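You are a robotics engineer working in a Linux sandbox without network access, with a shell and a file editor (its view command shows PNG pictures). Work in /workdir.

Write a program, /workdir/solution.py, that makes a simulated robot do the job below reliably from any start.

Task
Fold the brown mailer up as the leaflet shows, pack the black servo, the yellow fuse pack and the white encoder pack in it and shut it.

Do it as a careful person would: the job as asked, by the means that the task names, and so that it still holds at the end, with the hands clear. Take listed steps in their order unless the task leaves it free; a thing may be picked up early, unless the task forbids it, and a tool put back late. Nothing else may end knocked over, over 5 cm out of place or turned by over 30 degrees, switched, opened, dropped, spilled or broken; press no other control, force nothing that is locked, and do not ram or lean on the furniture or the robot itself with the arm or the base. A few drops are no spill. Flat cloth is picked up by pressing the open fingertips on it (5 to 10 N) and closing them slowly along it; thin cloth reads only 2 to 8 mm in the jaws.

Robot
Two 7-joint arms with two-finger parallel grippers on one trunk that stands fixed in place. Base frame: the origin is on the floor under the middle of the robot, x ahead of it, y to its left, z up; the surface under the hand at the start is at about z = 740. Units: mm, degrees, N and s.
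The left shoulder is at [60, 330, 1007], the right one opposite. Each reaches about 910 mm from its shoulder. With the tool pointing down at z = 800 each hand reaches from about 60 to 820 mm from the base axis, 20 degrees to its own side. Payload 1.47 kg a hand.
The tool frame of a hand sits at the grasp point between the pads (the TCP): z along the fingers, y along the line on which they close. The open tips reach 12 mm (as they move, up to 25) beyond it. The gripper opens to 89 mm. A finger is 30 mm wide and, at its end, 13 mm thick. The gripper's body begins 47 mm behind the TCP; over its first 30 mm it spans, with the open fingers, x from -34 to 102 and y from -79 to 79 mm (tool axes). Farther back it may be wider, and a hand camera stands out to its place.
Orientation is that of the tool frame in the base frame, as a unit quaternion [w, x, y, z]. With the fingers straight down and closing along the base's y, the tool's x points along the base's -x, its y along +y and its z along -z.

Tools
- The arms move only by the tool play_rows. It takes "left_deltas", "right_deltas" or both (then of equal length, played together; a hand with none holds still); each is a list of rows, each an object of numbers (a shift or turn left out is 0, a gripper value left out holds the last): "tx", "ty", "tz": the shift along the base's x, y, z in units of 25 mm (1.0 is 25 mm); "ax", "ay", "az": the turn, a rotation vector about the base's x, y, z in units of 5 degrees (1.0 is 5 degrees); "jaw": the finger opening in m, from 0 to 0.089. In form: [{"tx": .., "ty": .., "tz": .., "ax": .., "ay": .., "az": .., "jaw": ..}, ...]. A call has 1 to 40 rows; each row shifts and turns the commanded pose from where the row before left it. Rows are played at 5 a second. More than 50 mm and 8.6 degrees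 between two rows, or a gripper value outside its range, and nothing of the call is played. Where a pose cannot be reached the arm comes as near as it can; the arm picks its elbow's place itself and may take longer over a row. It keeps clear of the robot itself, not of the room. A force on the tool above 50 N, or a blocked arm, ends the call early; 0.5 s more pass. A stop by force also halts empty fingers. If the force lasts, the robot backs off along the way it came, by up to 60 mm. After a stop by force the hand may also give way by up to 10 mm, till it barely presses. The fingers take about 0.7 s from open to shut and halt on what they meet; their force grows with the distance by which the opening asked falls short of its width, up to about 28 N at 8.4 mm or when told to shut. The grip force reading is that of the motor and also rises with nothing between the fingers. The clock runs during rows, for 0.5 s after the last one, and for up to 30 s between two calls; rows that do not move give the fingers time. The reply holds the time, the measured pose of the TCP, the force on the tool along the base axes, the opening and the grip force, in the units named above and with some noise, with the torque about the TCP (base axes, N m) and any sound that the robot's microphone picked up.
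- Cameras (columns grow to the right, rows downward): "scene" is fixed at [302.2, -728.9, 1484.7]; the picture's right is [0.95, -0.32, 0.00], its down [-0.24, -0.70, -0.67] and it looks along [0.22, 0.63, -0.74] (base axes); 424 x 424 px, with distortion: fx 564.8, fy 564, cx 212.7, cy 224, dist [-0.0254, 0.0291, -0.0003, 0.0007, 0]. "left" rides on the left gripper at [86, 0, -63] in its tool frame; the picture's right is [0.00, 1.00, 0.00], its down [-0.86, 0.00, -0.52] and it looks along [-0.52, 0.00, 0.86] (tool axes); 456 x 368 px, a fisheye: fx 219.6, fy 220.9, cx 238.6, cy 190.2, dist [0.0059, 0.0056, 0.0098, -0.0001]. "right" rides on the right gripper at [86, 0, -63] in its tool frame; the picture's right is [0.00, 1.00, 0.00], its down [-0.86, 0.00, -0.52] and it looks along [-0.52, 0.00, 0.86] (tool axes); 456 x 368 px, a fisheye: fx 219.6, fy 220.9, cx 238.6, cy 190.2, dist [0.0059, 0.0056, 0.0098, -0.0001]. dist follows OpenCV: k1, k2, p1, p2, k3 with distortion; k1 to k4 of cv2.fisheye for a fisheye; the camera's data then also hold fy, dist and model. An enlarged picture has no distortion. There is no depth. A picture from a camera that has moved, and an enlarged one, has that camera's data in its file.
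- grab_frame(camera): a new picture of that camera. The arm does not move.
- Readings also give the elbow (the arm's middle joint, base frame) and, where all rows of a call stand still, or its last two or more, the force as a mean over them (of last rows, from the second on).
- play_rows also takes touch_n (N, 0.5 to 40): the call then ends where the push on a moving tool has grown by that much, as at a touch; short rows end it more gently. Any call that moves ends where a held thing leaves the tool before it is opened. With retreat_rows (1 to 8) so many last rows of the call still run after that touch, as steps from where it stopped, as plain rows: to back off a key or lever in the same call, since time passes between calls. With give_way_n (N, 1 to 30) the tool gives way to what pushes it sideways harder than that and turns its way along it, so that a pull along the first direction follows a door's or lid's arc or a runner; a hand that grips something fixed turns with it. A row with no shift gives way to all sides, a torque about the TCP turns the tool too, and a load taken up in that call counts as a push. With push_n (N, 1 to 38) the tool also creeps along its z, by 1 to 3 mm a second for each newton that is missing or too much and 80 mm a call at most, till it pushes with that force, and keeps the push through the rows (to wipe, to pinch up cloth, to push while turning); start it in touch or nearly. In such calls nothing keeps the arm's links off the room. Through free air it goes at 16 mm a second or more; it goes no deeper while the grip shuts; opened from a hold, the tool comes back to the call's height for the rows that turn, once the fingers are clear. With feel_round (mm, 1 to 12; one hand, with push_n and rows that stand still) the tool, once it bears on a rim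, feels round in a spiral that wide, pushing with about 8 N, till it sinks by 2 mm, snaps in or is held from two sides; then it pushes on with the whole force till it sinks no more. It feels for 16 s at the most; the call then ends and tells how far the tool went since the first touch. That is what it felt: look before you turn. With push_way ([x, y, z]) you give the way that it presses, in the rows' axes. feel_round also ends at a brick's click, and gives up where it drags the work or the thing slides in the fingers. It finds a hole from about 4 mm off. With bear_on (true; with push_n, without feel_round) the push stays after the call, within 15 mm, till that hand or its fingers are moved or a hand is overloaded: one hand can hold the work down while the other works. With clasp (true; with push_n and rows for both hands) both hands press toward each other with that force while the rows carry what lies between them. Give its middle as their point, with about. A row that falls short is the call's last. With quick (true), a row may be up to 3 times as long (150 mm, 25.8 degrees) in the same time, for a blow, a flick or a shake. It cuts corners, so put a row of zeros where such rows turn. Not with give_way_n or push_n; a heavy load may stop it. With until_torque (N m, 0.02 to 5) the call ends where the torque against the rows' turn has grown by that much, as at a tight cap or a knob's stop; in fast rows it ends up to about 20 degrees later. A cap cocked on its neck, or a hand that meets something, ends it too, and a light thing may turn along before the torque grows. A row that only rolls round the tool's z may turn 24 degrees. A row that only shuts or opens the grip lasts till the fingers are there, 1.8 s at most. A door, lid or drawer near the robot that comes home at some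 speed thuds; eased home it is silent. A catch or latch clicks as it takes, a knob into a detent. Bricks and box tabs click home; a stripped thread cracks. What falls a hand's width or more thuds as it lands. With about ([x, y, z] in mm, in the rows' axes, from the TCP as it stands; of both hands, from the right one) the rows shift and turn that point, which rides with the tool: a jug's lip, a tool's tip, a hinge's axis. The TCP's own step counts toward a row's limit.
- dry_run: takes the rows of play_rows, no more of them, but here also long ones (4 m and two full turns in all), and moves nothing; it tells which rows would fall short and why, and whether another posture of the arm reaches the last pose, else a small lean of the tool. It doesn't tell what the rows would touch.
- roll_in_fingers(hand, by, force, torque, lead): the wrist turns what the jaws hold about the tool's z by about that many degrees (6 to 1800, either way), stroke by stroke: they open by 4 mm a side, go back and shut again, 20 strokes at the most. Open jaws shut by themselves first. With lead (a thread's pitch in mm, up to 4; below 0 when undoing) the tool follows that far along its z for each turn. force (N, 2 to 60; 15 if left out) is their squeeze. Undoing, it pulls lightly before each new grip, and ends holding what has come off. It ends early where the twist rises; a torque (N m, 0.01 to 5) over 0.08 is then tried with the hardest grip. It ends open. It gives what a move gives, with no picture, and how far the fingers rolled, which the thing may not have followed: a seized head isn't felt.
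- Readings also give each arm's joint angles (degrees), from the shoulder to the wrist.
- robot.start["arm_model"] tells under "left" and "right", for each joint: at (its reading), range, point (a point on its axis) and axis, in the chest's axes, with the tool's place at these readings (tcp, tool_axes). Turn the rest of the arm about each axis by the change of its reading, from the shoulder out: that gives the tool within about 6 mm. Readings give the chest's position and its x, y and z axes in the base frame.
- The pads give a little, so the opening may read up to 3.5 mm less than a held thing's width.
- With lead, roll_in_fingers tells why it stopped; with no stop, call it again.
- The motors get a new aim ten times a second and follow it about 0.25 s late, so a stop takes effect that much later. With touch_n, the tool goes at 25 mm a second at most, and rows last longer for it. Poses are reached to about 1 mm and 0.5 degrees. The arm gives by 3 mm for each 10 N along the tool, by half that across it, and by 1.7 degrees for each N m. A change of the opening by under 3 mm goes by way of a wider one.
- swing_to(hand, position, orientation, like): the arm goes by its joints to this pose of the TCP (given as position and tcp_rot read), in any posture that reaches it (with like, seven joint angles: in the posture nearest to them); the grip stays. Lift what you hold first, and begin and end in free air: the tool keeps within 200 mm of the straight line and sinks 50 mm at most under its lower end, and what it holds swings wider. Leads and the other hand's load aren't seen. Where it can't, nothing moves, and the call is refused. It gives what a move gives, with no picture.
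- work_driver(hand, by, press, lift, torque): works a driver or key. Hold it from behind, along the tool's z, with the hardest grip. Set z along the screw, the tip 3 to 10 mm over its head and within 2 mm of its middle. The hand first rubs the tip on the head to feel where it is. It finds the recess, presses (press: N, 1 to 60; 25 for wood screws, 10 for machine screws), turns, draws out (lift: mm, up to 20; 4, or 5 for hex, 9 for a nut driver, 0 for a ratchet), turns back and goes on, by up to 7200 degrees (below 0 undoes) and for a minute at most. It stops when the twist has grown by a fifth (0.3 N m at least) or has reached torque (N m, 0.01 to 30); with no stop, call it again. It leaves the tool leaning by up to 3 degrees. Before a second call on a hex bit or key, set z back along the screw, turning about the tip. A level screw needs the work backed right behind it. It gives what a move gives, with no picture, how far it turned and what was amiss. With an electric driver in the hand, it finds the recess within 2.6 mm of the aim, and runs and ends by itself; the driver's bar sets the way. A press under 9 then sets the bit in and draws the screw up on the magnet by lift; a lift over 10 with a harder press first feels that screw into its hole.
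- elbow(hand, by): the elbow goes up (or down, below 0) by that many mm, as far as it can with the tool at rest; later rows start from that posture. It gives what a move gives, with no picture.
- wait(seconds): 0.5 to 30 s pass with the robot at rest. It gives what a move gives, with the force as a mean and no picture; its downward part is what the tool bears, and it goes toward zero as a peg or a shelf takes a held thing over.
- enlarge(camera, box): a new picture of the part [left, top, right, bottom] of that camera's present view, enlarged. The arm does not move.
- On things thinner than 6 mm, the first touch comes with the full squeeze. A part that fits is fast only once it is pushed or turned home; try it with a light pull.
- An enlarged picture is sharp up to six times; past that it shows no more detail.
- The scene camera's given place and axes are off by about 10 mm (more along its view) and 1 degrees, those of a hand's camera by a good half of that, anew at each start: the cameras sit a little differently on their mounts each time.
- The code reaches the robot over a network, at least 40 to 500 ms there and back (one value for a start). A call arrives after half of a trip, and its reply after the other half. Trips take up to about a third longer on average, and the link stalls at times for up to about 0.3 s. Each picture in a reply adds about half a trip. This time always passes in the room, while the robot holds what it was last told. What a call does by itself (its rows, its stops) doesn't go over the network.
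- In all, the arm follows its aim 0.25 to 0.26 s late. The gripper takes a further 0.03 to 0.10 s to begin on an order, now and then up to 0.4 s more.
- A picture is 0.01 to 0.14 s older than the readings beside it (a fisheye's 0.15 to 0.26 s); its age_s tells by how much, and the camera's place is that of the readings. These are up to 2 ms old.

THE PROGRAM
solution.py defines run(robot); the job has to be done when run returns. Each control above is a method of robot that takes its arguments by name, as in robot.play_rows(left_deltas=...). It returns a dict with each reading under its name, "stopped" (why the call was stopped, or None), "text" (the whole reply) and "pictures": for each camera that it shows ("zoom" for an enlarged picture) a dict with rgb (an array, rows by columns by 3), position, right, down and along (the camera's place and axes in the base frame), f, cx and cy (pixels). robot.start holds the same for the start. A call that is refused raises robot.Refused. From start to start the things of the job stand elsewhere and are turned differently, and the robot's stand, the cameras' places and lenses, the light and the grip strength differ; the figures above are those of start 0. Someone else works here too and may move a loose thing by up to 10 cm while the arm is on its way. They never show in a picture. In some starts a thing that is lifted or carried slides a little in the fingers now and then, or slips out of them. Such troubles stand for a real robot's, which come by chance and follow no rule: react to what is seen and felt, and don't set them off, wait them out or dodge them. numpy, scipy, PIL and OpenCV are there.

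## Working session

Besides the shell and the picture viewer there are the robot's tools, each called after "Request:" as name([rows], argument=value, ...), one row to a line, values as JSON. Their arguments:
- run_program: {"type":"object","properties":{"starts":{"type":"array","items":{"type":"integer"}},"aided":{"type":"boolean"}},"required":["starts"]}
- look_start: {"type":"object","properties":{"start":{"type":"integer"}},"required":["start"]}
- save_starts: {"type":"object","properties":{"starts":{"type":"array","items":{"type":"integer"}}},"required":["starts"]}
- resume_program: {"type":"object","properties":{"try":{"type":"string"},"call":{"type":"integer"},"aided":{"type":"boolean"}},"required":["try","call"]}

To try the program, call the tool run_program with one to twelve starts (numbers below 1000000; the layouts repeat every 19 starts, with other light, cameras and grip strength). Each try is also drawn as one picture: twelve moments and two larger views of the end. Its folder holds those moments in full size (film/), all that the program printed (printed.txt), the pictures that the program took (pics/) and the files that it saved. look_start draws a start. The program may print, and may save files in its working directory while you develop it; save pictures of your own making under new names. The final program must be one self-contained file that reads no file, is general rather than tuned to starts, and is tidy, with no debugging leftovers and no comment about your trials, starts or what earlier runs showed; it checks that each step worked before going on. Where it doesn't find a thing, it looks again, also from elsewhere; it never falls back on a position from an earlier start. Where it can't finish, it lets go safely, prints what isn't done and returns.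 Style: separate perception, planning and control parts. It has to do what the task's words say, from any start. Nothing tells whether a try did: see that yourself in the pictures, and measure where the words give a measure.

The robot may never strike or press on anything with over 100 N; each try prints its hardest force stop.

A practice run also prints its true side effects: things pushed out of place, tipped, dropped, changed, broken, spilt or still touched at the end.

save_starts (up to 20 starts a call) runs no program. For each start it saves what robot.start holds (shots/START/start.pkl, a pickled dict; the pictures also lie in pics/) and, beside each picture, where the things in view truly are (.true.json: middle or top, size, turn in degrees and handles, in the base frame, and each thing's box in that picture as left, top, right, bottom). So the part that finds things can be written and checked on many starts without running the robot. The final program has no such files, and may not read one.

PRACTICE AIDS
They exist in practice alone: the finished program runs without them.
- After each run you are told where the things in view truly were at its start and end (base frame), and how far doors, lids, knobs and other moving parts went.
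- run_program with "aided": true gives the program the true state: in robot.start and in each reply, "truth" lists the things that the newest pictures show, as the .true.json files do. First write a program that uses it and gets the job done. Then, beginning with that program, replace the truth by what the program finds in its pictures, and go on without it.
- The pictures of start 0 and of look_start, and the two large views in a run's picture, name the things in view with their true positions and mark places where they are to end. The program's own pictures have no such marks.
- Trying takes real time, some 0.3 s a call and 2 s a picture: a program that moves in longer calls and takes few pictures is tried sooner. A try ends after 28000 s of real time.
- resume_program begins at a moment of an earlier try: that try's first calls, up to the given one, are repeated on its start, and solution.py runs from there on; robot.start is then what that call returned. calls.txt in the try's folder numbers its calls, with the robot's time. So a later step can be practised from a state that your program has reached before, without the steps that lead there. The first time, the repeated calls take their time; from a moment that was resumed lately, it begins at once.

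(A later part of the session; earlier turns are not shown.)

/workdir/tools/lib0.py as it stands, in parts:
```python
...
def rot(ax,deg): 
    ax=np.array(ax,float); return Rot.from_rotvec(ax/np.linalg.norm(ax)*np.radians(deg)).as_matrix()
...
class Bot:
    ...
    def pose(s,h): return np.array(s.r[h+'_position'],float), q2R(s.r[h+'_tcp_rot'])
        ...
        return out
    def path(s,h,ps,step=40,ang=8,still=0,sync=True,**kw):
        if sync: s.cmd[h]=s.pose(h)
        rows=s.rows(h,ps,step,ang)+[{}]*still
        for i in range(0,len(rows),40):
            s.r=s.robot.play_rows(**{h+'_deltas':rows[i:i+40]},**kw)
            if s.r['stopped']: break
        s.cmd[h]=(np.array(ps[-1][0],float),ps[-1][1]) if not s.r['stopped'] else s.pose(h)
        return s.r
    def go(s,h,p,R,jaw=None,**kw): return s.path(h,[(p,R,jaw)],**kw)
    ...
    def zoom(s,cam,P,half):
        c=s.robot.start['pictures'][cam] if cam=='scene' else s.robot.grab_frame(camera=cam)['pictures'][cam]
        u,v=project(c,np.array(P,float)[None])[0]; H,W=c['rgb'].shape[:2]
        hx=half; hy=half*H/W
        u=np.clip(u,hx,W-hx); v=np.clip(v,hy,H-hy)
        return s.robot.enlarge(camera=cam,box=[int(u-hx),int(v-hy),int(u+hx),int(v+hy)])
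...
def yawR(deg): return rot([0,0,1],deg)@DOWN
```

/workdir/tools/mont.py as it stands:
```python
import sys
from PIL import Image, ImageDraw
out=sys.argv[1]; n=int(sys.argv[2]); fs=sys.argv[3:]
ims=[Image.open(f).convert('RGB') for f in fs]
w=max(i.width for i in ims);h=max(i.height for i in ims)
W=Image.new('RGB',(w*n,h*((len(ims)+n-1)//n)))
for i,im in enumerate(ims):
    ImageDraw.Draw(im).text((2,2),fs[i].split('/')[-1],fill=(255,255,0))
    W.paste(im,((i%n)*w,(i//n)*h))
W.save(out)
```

View /workdir/tmp/a.png

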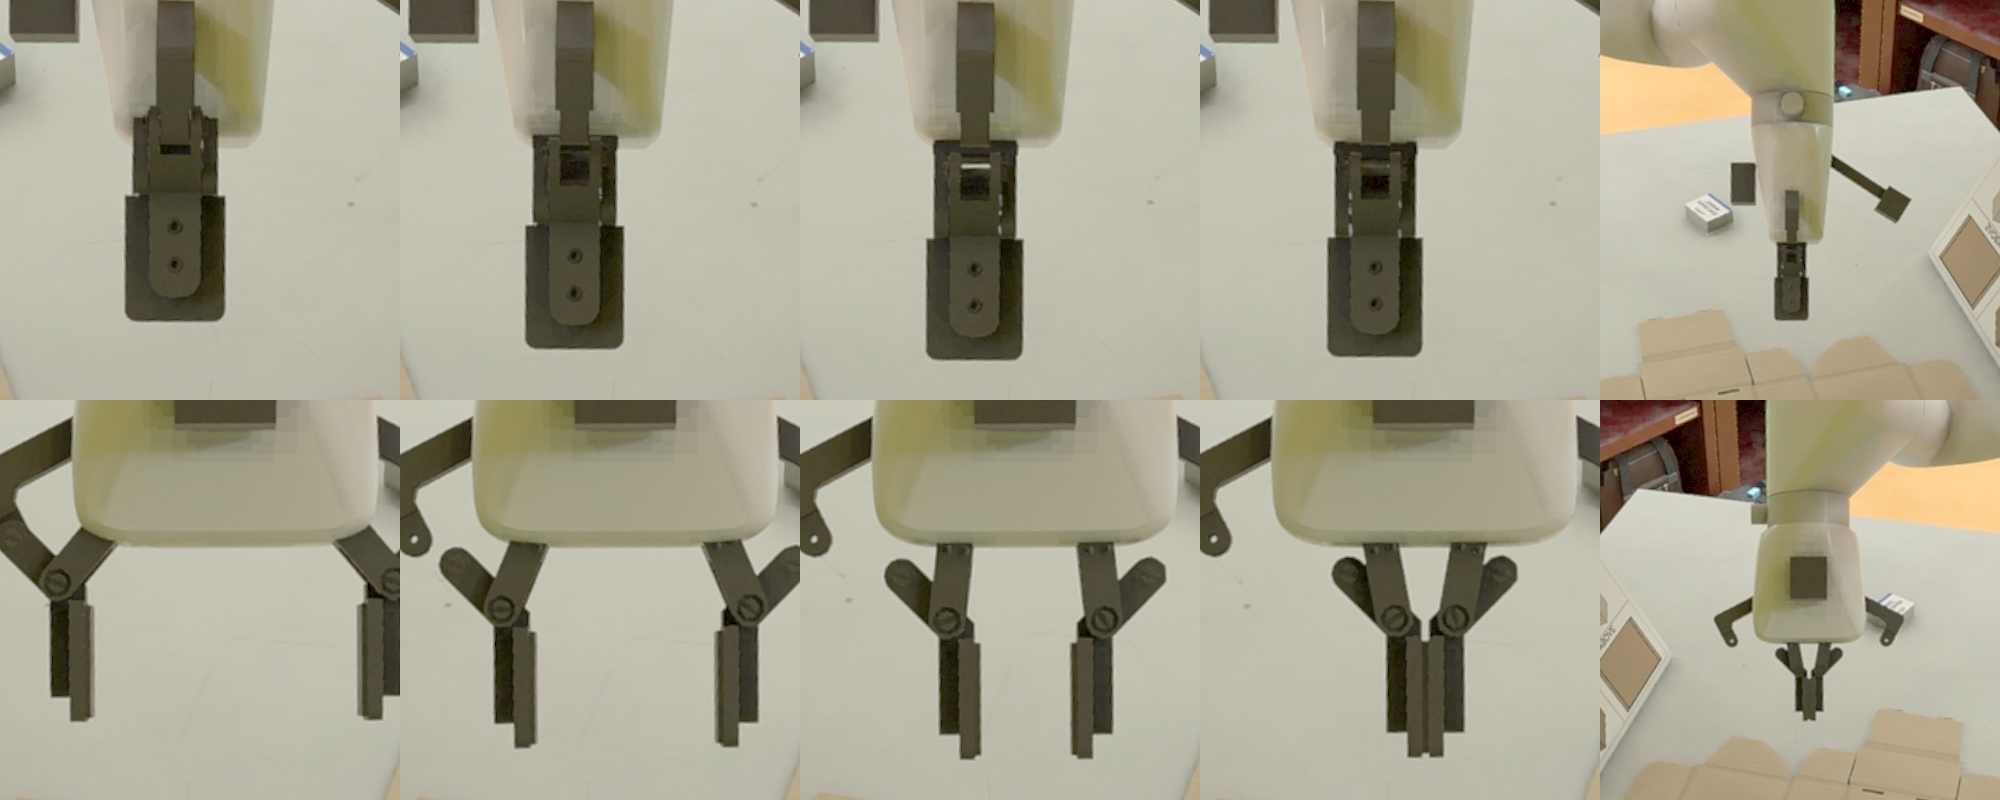

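```bash
cd /workdir; cat >> tools/lib0.py <<'E'
def tipz(w): return float(np.interp(w,[0,15,30,45,60,75,89],[24.3,25.2,25.0,23.7,21.0,17.3,12.2]))
SH={'left':'L','right':'R','front':'f','back':'b','wall':'w','ear':'e','outer':'o','inner':'i','top':'t','lid':'lid','wing':'g','tuck':'tuck','flap':''}
def angles(r):
    o=[]
    for t in sorted(r.get('truth',[]),key=lambda t:t['name']):
        if 'now' in t and abs(t['now'])>0.6: o.append('%s=%.0f'%(''.join(SH[w] for w in t['name'].split()[2:]),t['now']))
        elif t['name']=='brown mailer': o.append('M%s/%s/%s'%(','.join('%.0f'%x for x in t['centre']),t['yaw'],t['tilt']))
    return ' '.join(o)
def tell(b,h,tag=''):
    r=b.r; F=r.get(h+'_mean force',r[h+'_contact_force'])
    print(tag,h[0],b.pose(h)[0],'F',np.array(F),'w',r[h+'_gripper_width'],(r['stopped'] or '')[:60],[v for k,v in r.items() if 'sound' in k or 'hear' in k] or '',angles(r))
E
cat > tmp/e.py <<'E'
def run(robot):
    b=Bot(robot)
    b.go('right',[539,-300,900],yawR(-180+1),0)
    RL=rot([1,0,0],-15)@yawR(0)
    b.go('left',np.array([539,0,760.])-RL[:,2]*24,RL,0)
    b.go('left',np.array([539,0,738.])-RL[:,2]*24,RL,step=3,touch_n=3); tell(b,'left')
    b.r=robot.play_rows(left_deltas=[{}]*8,push_n=12,bear_on=True); tell(b,'left'); print(b.r['text'][-300:])
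    R=yawR(-179)
    ye=-54-219.5
    b.go('right',[540,ye-15,772],R)
    b.go('right',[540,ye-15,755],R,step=2,touch_n=2); tell(b,'right')
    z=b.pose('right')[0][2]+0.3
    b.go('right',[540,ye+5,z],R,step=1.5,touch_n=3); tell(b,'right')
    r=robot.grab_frame(camera='right'); print(angles(r))
    p=b.pose('right')[0]
    for k in range(1,12):
        dz=k*2
        b.go('right',p+[0,1+k*0.3,dz],R,still=2); tell(b,'right',k)
    robot.grab_frame(camera='right')
    print(b.r['truth'])
E
cat tools/lib0.py tmp/e.py > solution.py
```

```text
(no output)
```

Request:
run_program(starts=[9], aided=true)

```text
start 9: the program ran to its end; ended at 30 s after 20 calls; force stops 0; side effects: mailer is still touched; picture: runs/005_start9/film.png
truly, at the start (base frame, mm): brown mailer middle [539.0, -54.0, 741.0], turned -90.0 degrees; black servo middle [510.0, 264.0, 750.0], turned 41.0 degrees; brown mailer inside top [543.0, -54.0, 743.0], turned -90.0 degrees; yellow fuse pack middle [620.0, 228.0, 748.0], turned 67.0 degrees; white encoder pack middle [613.0, -462.0, 749.0], turned -114.0 degrees; brown mailer left front ear middle [452.0, 56.0, 741.0], turned to -0.0 degrees (shut 90.0, open 0.0); brown mailer left inner wall middle [538.0, 135.0, 741.0], turned to 0.0 degrees (shut 90.0, open 0.0); brown mailer left wall top middle [538.0, 101.0, 741.0], turned to 0.0 degrees (shut 90.0, open 0.0); brown mailer left outer wall middle [538.0, 66.0, 741.0], turned to -0.0 degrees (shut 90.0, open 0.0); brown mailer right front ear middle [453.0, -164.0, 741.0], turned to -0.0 degrees (shut 90.0, open 0.0); brown mailer right outer wall middle [539.0, -174.0, 741.0], turned to -0.0 degrees (shut 90.0, open 0.0); brown mailer right wall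 top middle [539.0, -209.0, 741.0], turned to 0.0 degrees (shut 90.0, open 0.0); brown mailer front wall middle [451.0, -54.0, 741.0], turned to 0.0 degrees (shut 90.0, open 0.0); brown mailer right inner wall middle [540.0, -243.0, 741.0], turned to 0.0 degrees (shut 90.0, open 0.0); brown mailer left back ear middle [625.0, 57.0, 741.0], turned to 0.0 degrees (shut 90.0, open 0.0); brown mailer right back ear middle [626.0, -163.0, 741.0], turned to 0.0 degrees (shut 90.0, open 0.0)
truly, at the end (base frame, mm): brown mailer middle [541.0, -56.0, 741.0], turned -90.0 degrees; black servo middle [510.0, 264.0, 750.0], turned 41.0 degrees; brown mailer inside top [545.0, -56.0, 743.0], turned -90.0 degrees; yellow fuse pack middle [620.0, 228.0, 748.0], turned 67.0 degrees; white encoder pack middle [613.0, -462.0, 749.0], turned -114.0 degrees; brown mailer right inner wall middle [542.0, -245.0, 742.0], turned to 0.0 degrees (shut 90.0, open 0.0); brown mailer left outer wall middle [540.0, 64.0, 741.0], turned to 0.0 degrees (shut 90.0, open 0.0); brown mailer right wall top middle [541.0, -210.0, 742.0], turned to -0.0 degrees (shut 90.0, open 0.0); brown mailer left wall top middle [540.0, 99.0, 742.0], turned to -0.0 degrees (shut 90.0, open 0.0); brown mailer left back ear middle [627.0, 55.0, 742.0], turned to 0.0 degrees (shut 90.0, open 0.0); brown mailer left front ear middle [454.0, 54.0, 742.0], turned to 0.0 degrees (shut 90.0, open 0.0); brown mailer back wall middle [629.0, -55.0, 741.0], turned to 0.0 degrees (shut 90.0, open 0.0); brown mailer front wall middle [453.0, -56.0, 742.0], turned to 0.0 degrees (shut 90.0, open 0.0); brown mailer right outer wall middle [541.0, -176.0, 741.0], turned to 0.0 degrees (shut 90.0, open 0.0); brown mailer left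 inner wall middle [540.0, 134.0, 742.0], turned to -0.0 degrees (shut 90.0, open 0.0); brown mailer right front ear middle [455.0, -166.0, 742.0], turned to -0.0 degrees (shut 90.0, open 0.0)
truly, parts that move: brown mailer left front ear turns from 90 (shut) to 0 (open) degrees: -0 at the start, -0 to -0 on the way, 0 at the end; brown mailer left inner wall turns from 90 (shut) to 0 (open) degrees: 0 at the start, 0 to 0 on the way, -0 at the end; brown mailer left wall top turns from 90 (shut) to 0 (open) degrees: 0 at the start, 0 to 0 on the way, -0 at the end; brown mailer left outer wall turns from 90 (shut) to 0 (open) degrees: -0 at the start, -0 to -0 on the way, 0 at the end; brown mailer right front ear turns from 90 (shut) to 0 (open) degrees: -0 at the start, -0 to -0 on the way, -0 at the end; brown mailer right outer wall turns from 90 (shut) to 0 (open) degrees: -0 at the start, -0 to -0 on the way, 0 at the end; brown mailer right wall top turns from 90 (shut) to 0 (open) degrees: 0 at the start, 0 to 0 on the way, -0 at the end; brown mailer front wall turns from 90 (shut) to 0 (open) degrees: 0 at the start, 0 to 0 on the way, 0 at the end
: [620.0, 228.0, 748.0], 'size': [56.0, 36.0, 17.0], 'yaw': 67.0, 'tilt': 0, 'foot_top_z': [740.0, 757.0]}, {'name': 'white encoder pack', 'centre': [613.0, -462.0, 749.0], 'size': [52.0, 42.0, 19.0], 'yaw': -114.0, 'tilt': 0, 'foot_top_z': [740.0, 759.0]}, {'name': 'brown mailer right inner wall', 'centre': [542.0, -245.0, 742.0], 'handles': [[542.0, -268.0, 742.0]], 'moves': 'turns', 'axis': [-1.0, 0.0, 0.0], 'pivot': [541.0, -214.0, 742.0], 'now': 0.0, 'shut_open': [90.0, 0.0]}, {'name': 'brown mailer left outer wall', 'centre': [540.0, 64.0, 741.0], 'moves': 'turns', 'axis': [1.0, 0.0, 0.0], 'pivot': [541.0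, 33.0, 741.0], 'now': 0.0, 'shut_open': [90.0, 0.0]}, {'name': 'brown mailer right wall top', 'centre': [541.0, -210.0, 742.0], 'moves': 'turns', 'axis': [-1.0, 0.0, 0.0], 'pivot': [541.0, -207.0, 742.0], 'now': -0.0, 'shut_open': [90.0, 0.0]}, {'name': 'brown mailer left wall top', 'centre': [540.0, 99.0, 742.0], 'moves': 'turns', 'axis': [1.0, 0.0, 0.0], 'pivot': [540.0, 96.0, 742.0], 'now': -0.0, 'shut_open': [90.0, 0.0]}, {'name': 'brown mailer left back ear', 'centre': [627.0, 55.0, 742.0], 'handles': [[623.0, 74.0, 742.0]], 'moves': 'turns', 'axis': [1.0, 0.0, 0.0], 'pivot': [629.0, 30.0, 741.0], 'now': 0.0, 'shut_open': [90.0, 0.0]}, {'name': 'brown mailer left front ear', 'centre': [454.0, 54.0, 742.0], 'handles': [[458.0, 74.0, 742.0]], 'moves': 'turns', 'axis': [1.0, 0.0, 0.0], 'pivot': [452.0, 29.0, 742.0], 'now': 0.0, 'shut_open': [90.0, 0.0]}, {'name': 'brown mailer back wall', 'centre': [629.0, -55.0, 741.0], 'moves': 'turns', 'axis': [0.0, -1.0, 0.0], 'pivot': [597.0, -55.0, 741.0], 'now': 0.0, 'shut_open': [90.0, 0.0]}, {'name': 'brown mailer front wall', 'centre': [453.0, -56.0, 742.0], 'moves': 'turns', 'axis': [0.0, 1.0, 0.0], 'pivot': [484.0, -56.0, 741.0], 'now': 0.0, 'shut_open': [90.0, 0.0]}, {'name': 'brown mailer right outer wall', 'centre': [541.0, -176.0, 741.0], 'moves': 'turns', 'axis': [-1.0, 0.0, 0.0], 'pivot': [541.0, -144.0, 741.0], 'now': 0.0, 'shut_open': [90.0, 0.0]}, {'name': 'brown mailer left inner wall', 'centre': [540.0, 134.0, 742.0], 'handles': [[540.0, 157.0, 742.0]], 'moves': 'turns', 'axis': [1.0, 0.0, 0.0], 'pivot': [540.0, 103.0, 742.0], 'now': -0.0, 'shut_open': [90.0, 0.0]}, {'name': 'brown mailer right front ear', 'centre': [455.0, -166.0, 742.0], 'handles': [[459.0, -185.0, 742.0]], 'moves': 'turns', 'axis': [-1.0, 0.0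, 0.0], 'pivot': [452.0, -141.0, 742.0], 'now': -0.0, 'shut_open': [90.0, 0.0]}]
```

```bash
cd /workdir; head -n -1 runs/005_start9/printed.txt | cut -c1-200; python3 tools/mont.py tmp/a.png 2 $(ls runs/005_start9/pics/0[1-9]*.png runs/005_start9/pics/00[1-9]*.png)
```

```text
 l [538.9   5.9 768.3] F [0.7 0.5 0.2] w 0.0 stopped in row 7 (left hand): the force on the tool changed   M539,-54,741/-90.0/0
 l [541.    4.  767.1] F [-2.4  2.6  9.8] w 0.0   M541,-55,741/-90.0/0
ght_grasp_force: 19.3
right_joint angles: [57.0, 11.1, -55.6, 120.7, 11.7, 53.3, -6.3]
right_elbow: [145.7, -281.4, 1287.2]
left joints allow a turn about the tool's z of: [60.0, -360.0]
chest position: [-0.2, 0.0, 1007.1]
chest axes: [[1.0, 0.0, 0.0003], [0.0, 1.0, -0.0001], [-0.0003, 0.0001, 1.0]]
 r [ 539.8 -288.2  764.3] F [-0.4  0.3  0.8] w 0.1 stopped in row 6 (right hand): the force on the tool changed  M541,-55,741/-90.0/0
 r [ 540.5 -284.1  765.8] F [-0.4 -0.4  2.6] w 0.1 stopped in row 5 (right hand): the force on the tool changed  M541,-55,741/-90.0/0
M541,-55,741/-90.0/0
1 r [ 540.1 -283.3  766.5] F [ 0.  -1.   1.6] w 0.1   M541,-55,741/-90.0/0
2 r [ 540.9 -282.1  769.9] F [-0.3  0.   0.1] w 0.1   M541,-55,741/-90.0/0
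3 r [ 540.1 -282.6  771.7] F [-0.2 -0.   0.1] w 0.1   M541,-55,741/-90.0/0
4 r [ 540.4 -281.9  773.4] F [-0.2 -0.1  0.1] w 0.1   M541,-55,741/-90.0/0
5 r [ 540.9 -281.7  776. ] F [-0.2  0.2  0.1] w 0.1   M541,-55,741/-90.0/0
6 r [ 540.5 -281.4  777.6] F [ 0.1 -0.1  0.1] w 0.1   M541,-55,741/-90.0/0
7 r [ 540.6 -280.9  779.7] F [ 0.4  0.3 -0.1] w 0.1   M541,-55,741/-90.0/0
8 r [ 540.6 -280.5  782.3] F [ 0.2 -0.1  0.1] w 0.1   M541,-55,741/-90.0/0
9 r [ 540.4 -280.9  783.5] F [0.2 0.3 0.1] w 0.1   M541,-55,741/-90.0/0
10 r [ 540.1 -279.8  785.5] F [ 0.   0.1 -0.1] w 0.1   M541,-56,741/-90.0/0
11 r [ 541.1 -279.3  787.9] F [-0.1 -0.1  0.2] w 0.1   M541,-56,741/-90.0/0ls: cannot access 'runs/005_start9/pics/00[1-9]*.png': No such file or directory
```

View /workdir/tmp/a.png

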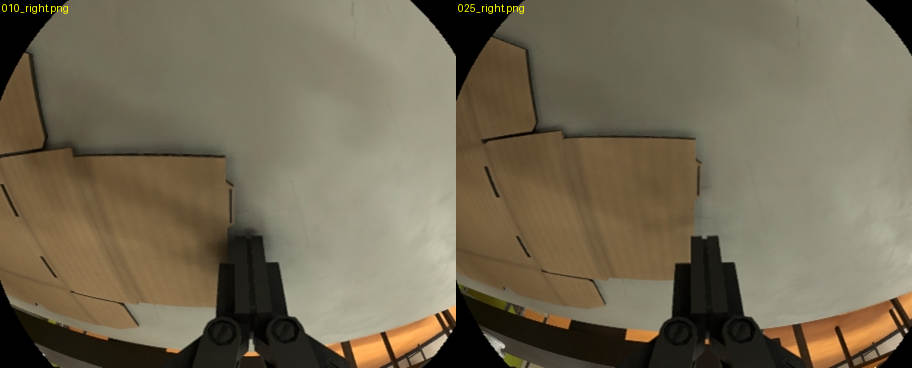

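```bash
cd /workdir; sed -i 's/def path(s,h,ps,step=40,ang=8,still=0,sync=True/def path(s,h,ps,step=40,ang=8,still=0,sync=False/' tools/lib0.py
cat > tmp/e.py <<'E'
def run(robot):
    b=Bot(robot)
    b.go('right',[539,-300,900],yawR(-180+1),40)
    RL=rot([1,0,0],-15)@yawR(0)
    b.go('left',np.array([539,0,760.])-RL[:,2]*24,RL,0)
    b.go('left',np.array([539,0,738.])-RL[:,2]*24,RL,step=3,touch_n=3); tell(b,'left')
    b.go('left',b.pose('left')[0]-[0,0,5],RL,still=2); tell(b,'left')
    R=rot([1,0,0],12)@yawR(-179.7)
    w=40
    off=R@np.array([0,w/2,tipz(w)])  # inner edge of outer finger
    print(off)
    ye=-54-219.5
    b.go('right',np.array([540,ye-12,750])-off,R)
    b.go('right',np.array([540,ye-12,735])-off,R,step=2,touch_n=2); tell(b,'right')
    t=b.pose('right')[0]+off; print('tip',t)
    b.go('right',np.array([540,ye+8,t[2]+0.2])-off,R,step=1.5,touch_n=3); tell(b,'right')
    t=b.pose('right')[0]+off; print('tip',t)
    r=robot.grab_frame(camera='right'); print(angles(r))
    for k in range(1,14):
        a=np.radians(k*2)
        b.go('right',t+[0,0.8+125*(1-np.cos(a)),125*np.sin(a)]-off,R,still=2); tell(b,'right',k)
    robot.grab_frame(camera='right')
E
cat tools/lib0.py tmp/e.py > solution.py
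```

```text
(no output)
```

Request:
run_program(starts=[9], aided=true)

```text
start 9: the program ran to its end; ended at 31 s after 22 calls; force stops 0; side effects: mailer is still touched; picture: runs/006_start9/film.png
truly, at the start (base frame, mm): brown mailer middle [539.0, -54.0, 741.0], turned -90.0 degrees; black servo middle [510.0, 264.0, 750.0], turned 41.0 degrees; brown mailer inside top [543.0, -54.0, 743.0], turned -90.0 degrees; yellow fuse pack middle [620.0, 228.0, 748.0], turned 67.0 degrees; white encoder pack middle [613.0, -462.0, 749.0], turned -114.0 degrees; brown mailer left front ear middle [452.0, 56.0, 741.0], turned to -0.0 degrees (shut 90.0, open 0.0); brown mailer left inner wall middle [538.0, 135.0, 741.0], turned to 0.0 degrees (shut 90.0, open 0.0); brown mailer left wall top middle [538.0, 101.0, 741.0], turned to 0.0 degrees (shut 90.0, open 0.0); brown mailer left outer wall middle [538.0, 66.0, 741.0], turned to -0.0 degrees (shut 90.0, open 0.0); brown mailer right front ear middle [453.0, -164.0, 741.0], turned to -0.0 degrees (shut 90.0, open 0.0); brown mailer right outer wall middle [539.0, -174.0, 741.0], turned to -0.0 degrees (shut 90.0, open 0.0); brown mailer right wall top middle [539.0, -209.0, 741.0], turned to 0.0 degrees (shut 90.0, open 0.0); brown mailer front wall middle [451.0, -54.0, 741.0], turned to 0.0 degrees (shut 90.0, open 0.0); brown mailer right inner wall middle [540.0, -243.0, 741.0], turned to 0.0 degrees (shut 90.0, open 0.0); brown mailer left back ear middle [625.0, 57.0, 741.0], turned to 0.0 degrees (shut 90.0, open 0.0); brown mailer right back ear middle [626.0, -163.0, 741.0], turned to 0.0 degrees (shut 90.0, open 0.0)
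truly, at the end (base frame, mm): brown mailer middle [541.0, -54.0, 741.0], turned -90.0 degrees; black servo middle [510.0, 264.0, 750.0], turned 41.0 degrees; brown mailer inside top [545.0, -54.0, 743.0], turned -90.0 degrees; yellow fuse pack middle [620.0, 228.0, 748.0], turned 67.0 degrees; white encoder pack middle [613.0, -462.0, 749.0], turned -114.0 degrees; brown mailer left outer wall middle [540.0, 66.0, 742.0], turned to 0.0 degrees (shut 90.0, open 0.0); brown mailer right inner wall middle [541.0, -243.0, 742.0], turned to -0.0 degrees (shut 90.0, open 0.0); brown mailer right wall top middle [541.0, -209.0, 742.0], turned to -0.0 degrees (shut 90.0, open 0.0); brown mailer left wall top middle [540.0, 101.0, 742.0], turned to -0.0 degrees (shut 90.0, open 0.0); brown mailer left front ear middle [454.0, 56.0, 742.0], turned to 0.0 degrees (shut 90.0, open 0.0); brown mailer left back ear middle [627.0, 56.0, 742.0], turned to 0.0 degrees (shut 90.0, open 0.0); brown mailer front wall middle [453.0, -54.0, 742.0], turned to 0.1 degrees (shut 90.0, open 0.0); brown mailer back wall middle [629.0, -54.0, 741.0], turned to 0.0 degrees (shut 90.0, open 0.0); brown mailer right outer wall middle [541.0, -174.0, 742.0], turned to 0.0 degrees (shut 90.0, open 0.0); brown mailer left inner wall middle [540.0, 135.0, 742.0], turned to -0.0 degrees (shut 90.0, open 0.0); brown mailer right front ear middle [454.0, -164.0, 742.0], turned to -0.0 degrees (shut 90.0, open 0.0)
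truly, parts that move: brown mailer left front ear turns from 90 (shut) to 0 (open) degrees: -0 at the start, -0 to -0 on the way, 0 at the end; brown mailer left inner wall turns from 90 (shut) to 0 (open) degrees: 0 at the start, 0 to 0 on the way, -0 at the end; brown mailer left wall top turns from 90 (shut) to 0 (open) degrees: 0 at the start, 0 to 0 on the way, -0 at the end; brown mailer left outer wall turns from 90 (shut) to 0 (open) degrees: -0 at the start, -0 to -0 on the way, 0 at the end; brown mailer right front ear turns from 90 (shut) to 0 (open) degrees: -0 at the start, -0 to -0 on the way, -0 at the end; brown mailer right outer wall turns from 90 (shut) to 0 (open) degrees: -0 at the start, -0 to -0 on the way, 0 at the end; brown mailer right wall top turns from 90 (shut) to 0 (open) degrees: 0 at the start, 0 to 0 on the way, -0 at the end; brown mailer front wall turns from 90 (shut) to 0 (open) degrees: 0 at the start, 0 to 0.1 on the way, 0.1 at the end
 l [538.8   7.2 768.2] F [-1.2 -0.3  2.4] w 0.0 stopped in row 8 (left hand): the force on the tool changed   M540,-54,741/-90.0/0
 l [540.1   7.  767.6] F [-2.3  0.9  7.3] w 0.0   M540,-54,741/-90.0/0
[  0.1 -14.5 -27.8]
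 r [ 540.5 -271.3  769.4] F [-0.5 -0.3  0.2] w 39.7 stopped in row 6 (right hand): the force on the tool changed  M541,-54,741/-90.0/0
tip [ 540.6 -285.8  741.6]
 r [ 541.3 -267.3  769.6] F [0.6 0.7 0. ] w 39.7 stopped in row 4 (right hand): the force on the tool changed  M541,-54,741/-90.0/0
tip [ 541.4 -281.8  741.8]
M541,-54,741/-90.0/0
1 r [ 541.2 -267.   773.8] F [-0.  -0.3 -0.3] w 39.7   M541,-54,741/-90.0/0
2 r [ 541.3 -266.9  777.6] F [-0.2  0.2 -0.4] w 39.7   M541,-54,741/-90.0/0
3 r [ 540.9 -266.1  781.6] F [0.1 0.  0.3] w 39.7   M541,-54,741/-90.0/0
4 r [ 540.9 -266.   786.1] F [-0.   0.2  0.1] w 39.7   M541,-54,741/-90.0/0
5 r [ 540.7 -265.   790.6] F [0.1 0.  0.1] w 39.7   M541,-54,741/-90.0/0
6 r [ 541.6 -263.8  795.2] F [ 0.  -0.1 -0.2] w 39.7   M541,-54,741/-90.0/0
7 r [ 541.2 -262.8  799.2] F [0.1 0.2 0. ] w 39.7   M541,-54,741/-90.0/0
8 r [ 541.  -262.8  803.8] F [0.  0.4 0.4] w 39.7   M541,-54,741/-90.0/0
9 r [ 540.7 -261.4  807.8] F [ 0.4  0.  -0. ] w 39.7   M541,-54,741/-90.0/0
10 r [ 540.5 -259.3  812.4] F [-0.4 -0.1  0.3] w 39.7   M541,-54,741/-90.0/0
11 r [ 540.4 -257.7  815.9] F [-0.3 -0.1 -0.1] w 39.7   M541,-54,741/-90.0/0
12 r [ 539.9 -256.4  820.1] F [ 0.   0.2 -0.1] w 39.7   M541,-54,741/-90.0/0
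13 r [ 540.9 -254.1  824.2] F [0.  0.3 0.1] w 39.7   M541,-54,741/-90.0/0
```

```bash
cd /workdir; cat > tmp/e.py <<'E'
def run(robot):
    b=Bot(robot)
    b.go('right',[539,-300,900],yawR(-180+1),40)
    RL=rot([1,0,0],-15)@yawR(0)
    b.go('left',np.array([539,0,760.])-RL[:,2]*24,RL,0)
    b.go('left',np.array([539,0,738.])-RL[:,2]*24,RL,step=3,touch_n=3); tell(b,'left')
    b.go('left',b.pose('left')[0]-[0,0,7],RL,still=2); tell(b,'left')
    R=rot([1,0,0],8)@yawR(-179.7)
    w=50
    off=R@np.array([0,w/2,tipz(w)])  # inner edge of outer finger
    ye=-54-219.5
    b.go('right',np.array([540,ye-8,750])-off,R,w)
    b.go('right',np.array([540,ye-8,735])-off,R,step=2,touch_n=2); tell(b,'right')
    t=b.pose('right')[0]+off; print('tip',t)
    t[2]+=0.3
    for k in range(16):
        t[1]+=1
        b.go('right',t-off,R,still=2); tell(b,'right',b.pose('right')[0]+off)
        if b.r['right_mean force'][1]<-3: break
    r=robot.grab_frame(camera='right'); print(angles(r))
    for k in range(1,14):
        a=np.radians(k*2)
        b.go('right',t+[0,125*(1-np.cos(a)),125*np.sin(a)]-off,R,still=2); tell(b,'right',k)
    robot.grab_frame(camera='right')
E
cat tools/lib0.py tmp/e.py > solution.py
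```

```text
(no output)
```

Request:
run_program(starts=[9], aided=true)

```text
start 9: the program ran to its end; ended at 49 s after 37 calls; force stops 0; side effects: mailer is still touched; picture: runs/007_start9/film.png
truly, at the start (base frame, mm): brown mailer middle [539.0, -54.0, 741.0], turned -90.0 degrees; black servo middle [510.0, 264.0, 750.0], turned 41.0 degrees; brown mailer inside top [543.0, -54.0, 743.0], turned -90.0 degrees; yellow fuse pack middle [620.0, 228.0, 748.0], turned 67.0 degrees; white encoder pack middle [613.0, -462.0, 749.0], turned -114.0 degrees; brown mailer left front ear middle [452.0, 56.0, 741.0], turned to -0.0 degrees (shut 90.0, open 0.0); brown mailer left inner wall middle [538.0, 135.0, 741.0], turned to 0.0 degrees (shut 90.0, open 0.0); brown mailer left wall top middle [538.0, 101.0, 741.0], turned to 0.0 degrees (shut 90.0, open 0.0); brown mailer left outer wall middle [538.0, 66.0, 741.0], turned to -0.0 degrees (shut 90.0, open 0.0); brown mailer right front ear middle [453.0, -164.0, 741.0], turned to -0.0 degrees (shut 90.0, open 0.0); brown mailer right outer wall middle [539.0, -174.0, 741.0], turned to -0.0 degrees (shut 90.0, open 0.0); brown mailer right wall top middle [539.0, -209.0, 741.0], turned to 0.0 degrees (shut 90.0, open 0.0); brown mailer front wall middle [451.0, -54.0, 741.0], turned to 0.0 degrees (shut 90.0, open 0.0); brown mailer right inner wall middle [540.0, -243.0, 741.0], turned to 0.0 degrees (shut 90.0, open 0.0); brown mailer left back ear middle [625.0, 57.0, 741.0], turned to 0.0 degrees (shut 90.0, open 0.0); brown mailer right back ear middle [626.0, -163.0, 741.0], turned to 0.0 degrees (shut 90.0, open 0.0)
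truly, at the end (base frame, mm): brown mailer middle [540.0, -53.0, 741.0], turned -90.0 degrees; black servo middle [510.0, 264.0, 750.0], turned 41.0 degrees; brown mailer inside top [544.0, -53.0, 743.0], turned -90.0 degrees; yellow fuse pack middle [620.0, 228.0, 748.0], turned 67.0 degrees; white encoder pack middle [613.0, -462.0, 749.0], turned -114.0 degrees; brown mailer left outer wall middle [539.0, 67.0, 741.0], turned to 0.0 degrees (shut 90.0, open 0.0); brown mailer right inner wall middle [540.0, -242.0, 741.0], turned to 0.0 degrees (shut 90.0, open 0.0); brown mailer right wall top middle [540.0, -208.0, 742.0], turned to -0.0 degrees (shut 90.0, open 0.0); brown mailer left wall top middle [539.0, 102.0, 741.0], turned to -0.0 degrees (shut 90.0, open 0.0); brown mailer right outer wall middle [540.0, -173.0, 742.0], turned to 0.0 degrees (shut 90.0, open 0.0); brown mailer left back ear middle [626.0, 57.0, 742.0], turned to 0.0 degrees (shut 90.0, open 0.0); brown mailer left front ear middle [453.0, 56.0, 742.0], turned to 0.0 degrees (shut 90.0, open 0.0); brown mailer back wall middle [628.0, -53.0, 741.0], turned to 0.0 degrees (shut 90.0, open 0.0); brown mailer front wall middle [452.0, -54.0, 742.0], turned to 0.0 degrees (shut 90.0, open 0.0); brown mailer left inner wall middle [539.0, 136.0, 741.0], turned to -0.0 degrees (shut 90.0, open 0.0); brown mailer right back ear middle [627.0, -163.0, 742.0], turned to -0.0 degrees (shut 90.0, open 0.0)
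truly, parts that move: brown mailer left front ear turns from 90 (shut) to 0 (open) degrees: -0 at the start, -0 to -0 on the way, 0 at the end; brown mailer left inner wall turns from 90 (shut) to 0 (open) degrees: 0 at the start, 0 to 0 on the way, -0 at the end; brown mailer left wall top turns from 90 (shut) to 0 (open) degrees: 0 at the start, 0 to 0 on the way, -0 at the end; brown mailer left outer wall turns from 90 (shut) to 0 (open) degrees: -0 at the start, -0 to -0 on the way, 0 at the end; brown mailer right front ear turns from 90 (shut) to 0 (open) degrees: -0 at the start, -0 to -0 on the way, -0 at the end; brown mailer right outer wall turns from 90 (shut) to 0 (open) degrees: -0 at the start, -0 to -0 on the way, 0 at the end; brown mailer right wall top turns from 90 (shut) to 0 (open) degrees: 0 at the start, 0 to 0 on the way, -0 at the end; brown mailer front wall turns from 90 (shut) to 0 (open) degrees: 0 at the start, 0 to 0 on the way, 0 at the end
.1 0.1] w 49.7   M540,-54,741/-90.0/0
[ 541.  -279.7  741.4] r [ 540.9 -258.1  767.5] F [ 0.  -0.   0.2] w 49.7   M540,-54,741/-90.0/0
[ 540.9 -278.8  741.4] r [ 540.8 -257.2  767.5] F [ 0.1  0.1 -0.1] w 49.7   M540,-54,741/-90.0/0
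[ 540.7 -277.9  741.5] r [ 540.6 -256.3  767.6] F [-0.1 -0.1 -0.2] w 49.7   M540,-54,741/-90.0/0
[ 541.7 -276.6  741.5] r [ 541.6 -255.   767.6] F [0.2 0.2 0.1] w 49.7   M540,-54,741/-90.0/0
[ 541.3 -275.8  741.5] r [ 541.2 -254.2  767.6] F [-0.1 -0.1  0.2] w 49.7   M540,-54,741/-90.0/0
[ 541.  -274.8  741.7] r [ 540.9 -253.2  767.8] F [-0.1  0.1  0. ] w 49.7   M540,-54,741/-90.0/0
[ 541.1 -273.7  741.5] r [ 541.  -252.1  767.6] F [ 0.2  0.1 -0.1] w 49.7   M540,-54,741/-90.0/0
[ 541.1 -272.8  741.2] r [ 541.  -251.2  767.3] F [ 0.2 -0.4  0.6] w 49.7   M540,-54,741/-90.0/0
[ 540.9 -272.3  741.3] r [ 540.8 -250.7  767.4] F [ 0.4 -0.8  0. ] w 50.2   M540,-54,741/-90.0/0
[ 540.9 -271.3  742.2] r [ 540.8 -249.7  768.3] F [-0.5 -1.1  1.6] w 50.2   M540,-53,741/-90.0/0
[ 541.  -270.9  742.5] r [ 540.9 -249.3  768.6] F [-1.1 -1.7  3.5] w 50.2   M540,-53,741/-90.0/0
[ 540.8 -270.7  742.6] r [ 540.7 -249.1  768.7] F [-1.  -2.9  4.8] w 50.4   M540,-53,741/-90.0/0
[ 541.  -269.1  742.9] r [ 540.9 -247.5  769. ] F [-0.6 -2.7  3.9] w 50.4   M540,-53,741/-90.0/0
[ 541.  -269.1  742.9] r [ 540.9 -247.5  769. ] F [-0.8 -2.5  4. ] w 50.4   M540,-53,741/-90.0/0
[ 541.7 -267.8  742.9] r [ 541.6 -246.2  769. ] F [-1.2 -3.   4.6] w 50.4   M540,-53,741/-90.0/0
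M540,-53,741/-90.0/0
1 r [ 541.  -244.3  771.7] F [0.  0.  0.2] w 49.5   M540,-53,741/-90.0/0
2 r [ 541.2 -243.7  776.4] F [-0.1  0.   0.2] w 49.5   M540,-53,741/-90.0/0
3 r [ 541.1 -243.5  780.5] F [-0.1  0.1  0.3] w 49.5   M540,-53,741/-90.0/0
4 r [ 541.1 -243.7  784.5] F [ 0.1 -0.   0.2] w 49.5   M540,-53,741/-90.0/0
5 r [ 540.9 -242.4  789.1] F [-0.  -0.1  0.2] w 49.5   M540,-53,741/-90.0/0
6 r [ 540.9 -241.5  793.2] F [ 0.1 -0.3  0. ] w 49.5   M540,-53,741/-90.0/0
7 r [ 540.7 -240.3  797.2] F [-0.1  0.1  0.2] w 49.5   M540,-53,741/-90.0/0
8 r [ 541.4 -239.4  801.7] F [-0.  -0.1 -0.1] w 49.5   M540,-53,741/-90.0/0
9 r [ 541.3 -238.1  806.1] F [ 0.1 -0.1  0.4] w 49.5   M540,-53,741/-90.0/0
10 r [ 541.1 -236.8  810.4] F [-0.1  0.1 -0.1] w 49.5   M540,-53,741/-90.0/0
11 r [ 540.6 -234.8  813.4] F [ 0.1 -0.1  0.2] w 49.5   M540,-53,741/-90.0/0
12 r [ 541.3 -233.9  818. ] F [-0.2  0.2 -0.2] w 49.5   M540,-53,741/-90.0/0
13 r [ 540.8 -231.3  822.3] F [-0.4 -0.1  0.2] w 49.5   M540,-53,741/-90.0/0
```

```bash
cd /workdir; cat >> tools/lib0.py <<'E'
def mailer(b):
    t=[t for t in b.r['truth'] if t['name']=='brown mailer'][0]; return np.array(t['centre'])
E
cat > tmp/e.py <<'E'
def run(robot):
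    b=Bot(robot)
    b.go('right',[539,-300,900],yawR(-180+1),40)
    RL=rot([1,0,0],-15)@yawR(0)
    b.go('left',np.array([539,0,760.])-RL[:,2]*24,RL,0)
    b.go('left',np.array([539,0,738.])-RL[:,2]*24,RL,step=3,touch_n=3)
    b.go('left',b.pose('left')[0]-[0,0,8],RL,still=2); tell(b,'left')
    for name,R,w,o in [('A',rot([1,0,0],3.5)@yawR(-179.7),80,[0,40,tipz(80)]),
                       ('B',yawR(-179.7),0,[0,-6.5,tipz(0)]),
                       ('C',yawR(-269.7+0),0,[-15,0,tipz(0)]),
                       ('D',rot([1,0,0],-10)@yawR(-179.7),0,[0,-6.5,tipz(0)]),
                       ]:
        off=R@np.array(o); print(name,off)
        ye=mailer(b)[1]-219.5
        b.go('right',np.array([540,ye-3,775])-off,R,w,still=3)
        b.go('right',np.array([540,ye-3,746])-off,R,w)
        b.go('right',np.array([540,ye-3,735])-off,R,step=2,touch_n=2)
        t=b.pose('right')[0]+off; print('tip',t)
        t[2]-=0.6
        for k in range(9):
            t[1]+=0.8
            b.go('right',t-off,R,still=2); print('  ',b.pose('right')[0]+off,b.r['right_mean force'],b.r['right_gripper_width'])
            if b.r['right_mean force'][1]<-2.5: break
        b.zoom('right',t,40)
        for k in range(1,5):
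            a=np.radians(k*1.5)
            b.go('right',t+[0,0.2*k+125*(1-np.cos(a)),125*np.sin(a)]-off,R,still=2); print('  up',b.pose('right')[0]+off,b.r['right_mean force'],angles(b.r))
        b.go('right',t+[0,-10,20]-off,R); print(angles(b.r))
E
cat tools/lib0.py tmp/e.py > solution.py
```

```text
(no output)
```

Request:
run_program(starts=[9], aided=true)

```text
start 9: the program ran to its end; ended at 96 s after 79 calls; force stops 0; side effects: mailer is still touched; picture: runs/008_start9/film.png
truly, at the start (base frame, mm): brown mailer middle [539.0, -54.0, 741.0], turned -90.0 degrees; black servo middle [510.0, 264.0, 750.0], turned 41.0 degrees; brown mailer inside top [543.0, -54.0, 743.0], turned -90.0 degrees; yellow fuse pack middle [620.0, 228.0, 748.0], turned 67.0 degrees; white encoder pack middle [613.0, -462.0, 749.0], turned -114.0 degrees; brown mailer left front ear middle [452.0, 56.0, 741.0], turned to -0.0 degrees (shut 90.0, open 0.0); brown mailer left inner wall middle [538.0, 135.0, 741.0], turned to 0.0 degrees (shut 90.0, open 0.0); brown mailer left wall top middle [538.0, 101.0, 741.0], turned to 0.0 degrees (shut 90.0, open 0.0); brown mailer left outer wall middle [538.0, 66.0, 741.0], turned to -0.0 degrees (shut 90.0, open 0.0); brown mailer right front ear middle [453.0, -164.0, 741.0], turned to -0.0 degrees (shut 90.0, open 0.0); brown mailer right outer wall middle [539.0, -174.0, 741.0], turned to -0.0 degrees (shut 90.0, open 0.0); brown mailer right wall top middle [539.0, -209.0, 741.0], turned to 0.0 degrees (shut 90.0, open 0.0); brown mailer front wall middle [451.0, -54.0, 741.0], turned to 0.0 degrees (shut 90.0, open 0.0); brown mailer right inner wall middle [540.0, -243.0, 741.0], turned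 to 0.0 degrees (shut 90.0, open 0.0); brown mailer left back ear middle [625.0, 57.0, 741.0], turned to 0.0 degrees (shut 90.0, open 0.0); brown mailer right back ear middle [626.0, -163.0, 741.0], turned to 0.0 degrees (shut 90.0, open 0.0)
truly, at the end (base frame, mm): brown mailer middle [542.0, -46.0, 741.0], turned -90.0 degrees; black servo middle [510.0, 264.0, 750.0], turned 41.0 degrees; brown mailer inside top [546.0, -46.0, 743.0], turned -90.0 degrees; yellow fuse pack middle [620.0, 228.0, 748.0], turned 67.0 degrees; white encoder pack middle [613.0, -462.0, 749.0], turned -114.0 degrees; brown mailer right inner wall middle [542.0, -235.0, 742.0], turned to 0.0 degrees (shut 90.0, open 0.0); brown mailer left outer wall middle [542.0, 74.0, 742.0], turned to 0.0 degrees (shut 90.0, open 0.0); brown mailer right wall top middle [542.0, -201.0, 742.0], turned to -0.0 degrees (shut 90.0, open 0.0); brown mailer front wall middle [454.0, -45.0, 742.0], turned to 0.0 degrees (shut 90.0, open 0.0); brown mailer left wall top middle [543.0, 109.0, 742.0], turned to -0.0 degrees (shut 90.0, open 0.0); brown mailer left front ear middle [456.0, 64.0, 742.0], turned to 0.0 degrees (shut 90.0, open 0.0); brown mailer back wall middle [630.0, -46.0, 741.0], turned to -0.0 degrees (shut 90.0, open 0.0); brown mailer left back ear middle [629.0, 64.0, 742.0], turned to 0.0 degrees (shut 90.0, open 0.0); brown mailer right outer wall middle [542.0, -166.0, 742.0], turned to 0.0 degrees (shut 90.0, open 0.0); brown mailer left inner wall middle [543.0, 143.0, 742.0], turned to -0.0 degrees (shut 90.0, open 0.0); brown mailer right front ear middle [455.0, -155.0, 742.0], turned to -0.0 degrees (shut 90.0, open 0.0)
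truly, parts that move: brown mailer left front ear turns from 90 (shut) to 0 (open) degrees: -0 at the start, -0 to -0 on the way, 0 at the end; brown mailer left inner wall turns from 90 (shut) to 0 (open) degrees: 0 at the start, 0 to 0 on the way, -0 at the end; brown mailer left wall top turns from 90 (shut) to 0 (open) degrees: 0 at the start, 0 to 0 on the way, -0 at the end; brown mailer left outer wall turns from 90 (shut) to 0 (open) degrees: -0 at the start, -0 to -0 on the way, 0 at the end; brown mailer right front ear turns from 90 (shut) to 0 (open) degrees: -0 at the start, -0 to -0 on the way, -0 at the end; brown mailer right outer wall turns from 90 (shut) to 0 (open) degrees: -0 at the start, -0 to 3.1 on the way, 0 at the end; brown mailer right wall top turns from 90 (shut) to 0 (open) degrees: 0 at the start, 0 to 2.2 on the way, -0 at the end; brown mailer front wall turns from 90 (shut) to 0 (open) degrees: 0 at the start, 0 to 0 on the way, 0 at the end
 752.4] [0.25, -2.49, 0.24] M540,-52,741/-90.0/0 Riw=2 Row=3 Rwt=2
M540,-53,741/-90.0/0 Riw=1 Rwt=1
B [ -0.    6.5 -24.3]
tip [ 539.7 -275.8  741.6]
   [ 539.8 -274.5  742.2] [-0.3, -0.48, 1.93] 0.1
   [ 539.9 -274.3  742.2] [0.18, -1.21, 2.58] 0.1
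   [ 539.9 -274.3  742.2] [0.05, -1.61, 2.53] 0.1
   [ 540.4 -272.7  742.3] [-1.02, -1.21, 3.99] 0.1
   [ 540.4 -272.5  742.4] [-0.39, -1.99, 3.24] 0.1
   [ 540.3 -271.3  742.5] [0.02, -1.67, 2.7] 0.1
   [ 540.5 -270.3  742.4] [-0.24, -2.26, 4.79] 0.1
   [ 540.5 -270.3  742.4] [-0.12, -2.25, 4.83] 0.1
   [ 540.5 -268.7  742.7] [-0.16, -2.14, 3.83] 0.1
  up [ 540.  -268.1  744.1] [0.01, -0.19, -0.1] M541,-51,741/-90.0/0
  up [ 540.2 -268.   747.3] [0.33, 0.07, -0.15] M541,-51,741/-90.0/0
  up [ 539.9 -267.1  750.5] [0.11, -0.2, 0.24] M541,-51,741/-90.0/0
  up [ 540.1 -266.8  753.7] [-0.25, -0.04, 0.28] M541,-51,741/-90.0/0
M541,-51,741/-90.0/0
C [ -0.1  15.  -24.3]
tip [ 540.4 -274.   740.4]
   [ 540.4 -272.6  740.1] [0.08, -0.08, 2.28] 0.1
   [ 540.4 -272.6  740.1] [0.53, -0.88, 2.53] 0.1
   [ 540.3 -271.8  740.1] [0.31, -1.4, 2.98] 0.1
   [ 540.3 -271.8  740.1] [0.34, -1.6, 2.65] 0.1
   [ 540.  -270.2  740.2] [0.44, -1.61, 2.65] 0.1
   [ 539.8 -269.6  740.2] [0.47, -2.38, 2.68] 0.1
   [ 540.1 -269.2  740.2] [-0.88, -2.48, 3.15] 0.1
   [ 540.  -268.8  740. ] [0.17, -2.45, 2.81] 0.1
   [ 540.3 -267.4  740.1] [-0.33, -1.98, 3.17] 0.1
  up [ 539.7 -265.9  742.8] [-0.08, -0.08, 0.41] M541,-47,742/-90.0/0
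  up [ 540.6 -265.9  745.7] [-0.17, 0.15, 0.33] M541,-47,742/-90.0/0
  up [ 539.5 -265.   749. ] [-0.22, -0.14, 0.03] M541,-47,742/-90.0/0
  up [ 539.6 -264.7  752.4] [-0.19, -0.24, -0.24] M541,-47,742/-90.0/0
M541,-47,742/-90.0/0
D [ -0.    2.2 -25.1]
tip [ 538.7 -267.9  743.1]
   [ 540.2 -267.5  742.8] [-0.63, -0.1, 1.57] 0.1
   [ 540.2 -267.4  742.7] [-0.03, -1.31, 2.42] 0.1
   [ 540.2 -267.4  742.7] [0.36, -1.46, 2.58] 0.1
   [ 539.5 -265.3  742.9] [-0.12, -0.29, 1.09] 0.1
   [ 539.8 -264.5  742.7] [0.02, -1.2, 2.0] 0.1
   [ 539.8 -264.5  742.7] [0.27, -1.45, 2.59] 0.1
   [ 539.6 -263.9  742.9] [0.13, -1.61, 3.08] 0.1
   [ 539.6 -262.5  743.1] [-0.24, -0.04, 1.55] 0.1
   [ 540.2 -261.8  742.7] [-0.48, -0.77, 2.09] 0.1
  up [ 539.9 -261.   745.8] [0.09, -0.23, 0.04] M542,-46,741/-90.0/0
  up [ 539.7 -260.8  749.3] [0.08, 0.21, 0.09] M542,-46,741/-90.0/0
  up [ 539.9 -261.2  752.2] [-0.07, -0.19, -0.11] M542,-46,741/-90.0/0
  up [ 539.5 -259.8  755.3] [-0.02, -0.38, 0.17] M542,-46,741/-90.0/0
M542,-46,741/-90.0/0
```

```bash
cd /workdir; cat > tools/last.sh <<'E'
ls -d /workdir/runs/* | tail -1
E
D=$(sh tools/last.sh); head -30 $D/printed.txt; python3 tools/mont.py tmp/a.png 2 $D/pics/*zoom.png
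```

```text
 l [541.    6.  767.1] F [-2.2  1.1 11. ] w 0.0   M540,-55,741/-90.0/0
A [  0.2 -39.  -17.9]
tip [ 541.5 -278.1  740.6]
   [ 541.7 -277.9  740.7] [-0.58, -1.19, 2.33] 80.1
   [ 541.6 -276.6  740.6] [-0.3, -1.89, 2.68] 80.1
   [ 541.6 -276.6  740.6] [0.11, -1.72, 2.77] 80.1
   [ 541.4 -275.6  740.5] [-0.18, -1.62, 2.98] 80.1
   [ 541.6 -274.4  740.4] [-0.19, -1.75, 2.86] 80.1
   [ 541.6 -274.4  740.4] [0.11, -1.68, 2.72] 80.1
   [ 541.4 -273.2  740.4] [0.19, -1.78, 2.7] 80.1
   [ 541.5 -273.   740.3] [0.05, -2.89, 2.61] 80.9
  up [ 541.  -271.6  743.3] [-0.05, -2.21, -0.04] M540,-53,741/-90.0/0 Row=1
  up [ 541.  -271.2  746.4] [0.03, -2.43, 0.0] M540,-53,741/-90.0/0 Riw=1 Row=2 Rwt=1
  up [ 540.9 -270.9  749.9] [0.17, -2.62, 0.02] M540,-53,741/-90.0/0 Riw=2 Row=2 Rwt=2
  up [ 540.6 -270.5  752.4] [0.25, -2.49, 0.24] M540,-52,741/-90.0/0 Riw=2 Row=3 Rwt=2
M540,-53,741/-90.0/0 Riw=1 Rwt=1
B [ -0.    6.5 -24.3]
tip [ 539.7 -275.8  741.6]
   [ 539.8 -274.5  742.2] [-0.3, -0.48, 1.93] 0.1
   [ 539.9 -274.3  742.2] [0.18, -1.21, 2.58] 0.1
   [ 539.9 -274.3  742.2] [0.05, -1.61, 2.53] 0.1
   [ 540.4 -272.7  742.3] [-1.02, -1.21, 3.99] 0.1
   [ 540.4 -272.5  742.4] [-0.39, -1.99, 3.24] 0.1
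   [ 540.3 -271.3  742.5] [0.02, -1.67, 2.7] 0.1
   [ 540.5 -270.3  742.4] [-0.24, -2.26, 4.79] 0.1
   [ 540.5 -270.3  742.4] [-0.12, -2.25, 4.83] 0.1
   [ 540.5 -268.7  742.7] [-0.16, -2.14, 3.83] 0.1
  up [ 540.  -268.1  744.1] [0.01, -0.19, -0.1] M541,-51,741/-90.0/0
  up [ 540.2 -268.   747.3] [0.33, 0.07, -0.15] M541,-51,741/-90.0/0
  up [ 539.9 -267.1  750.5] [0.11, -0.2, 0.24] M541,-51,741/-90.0/0
```

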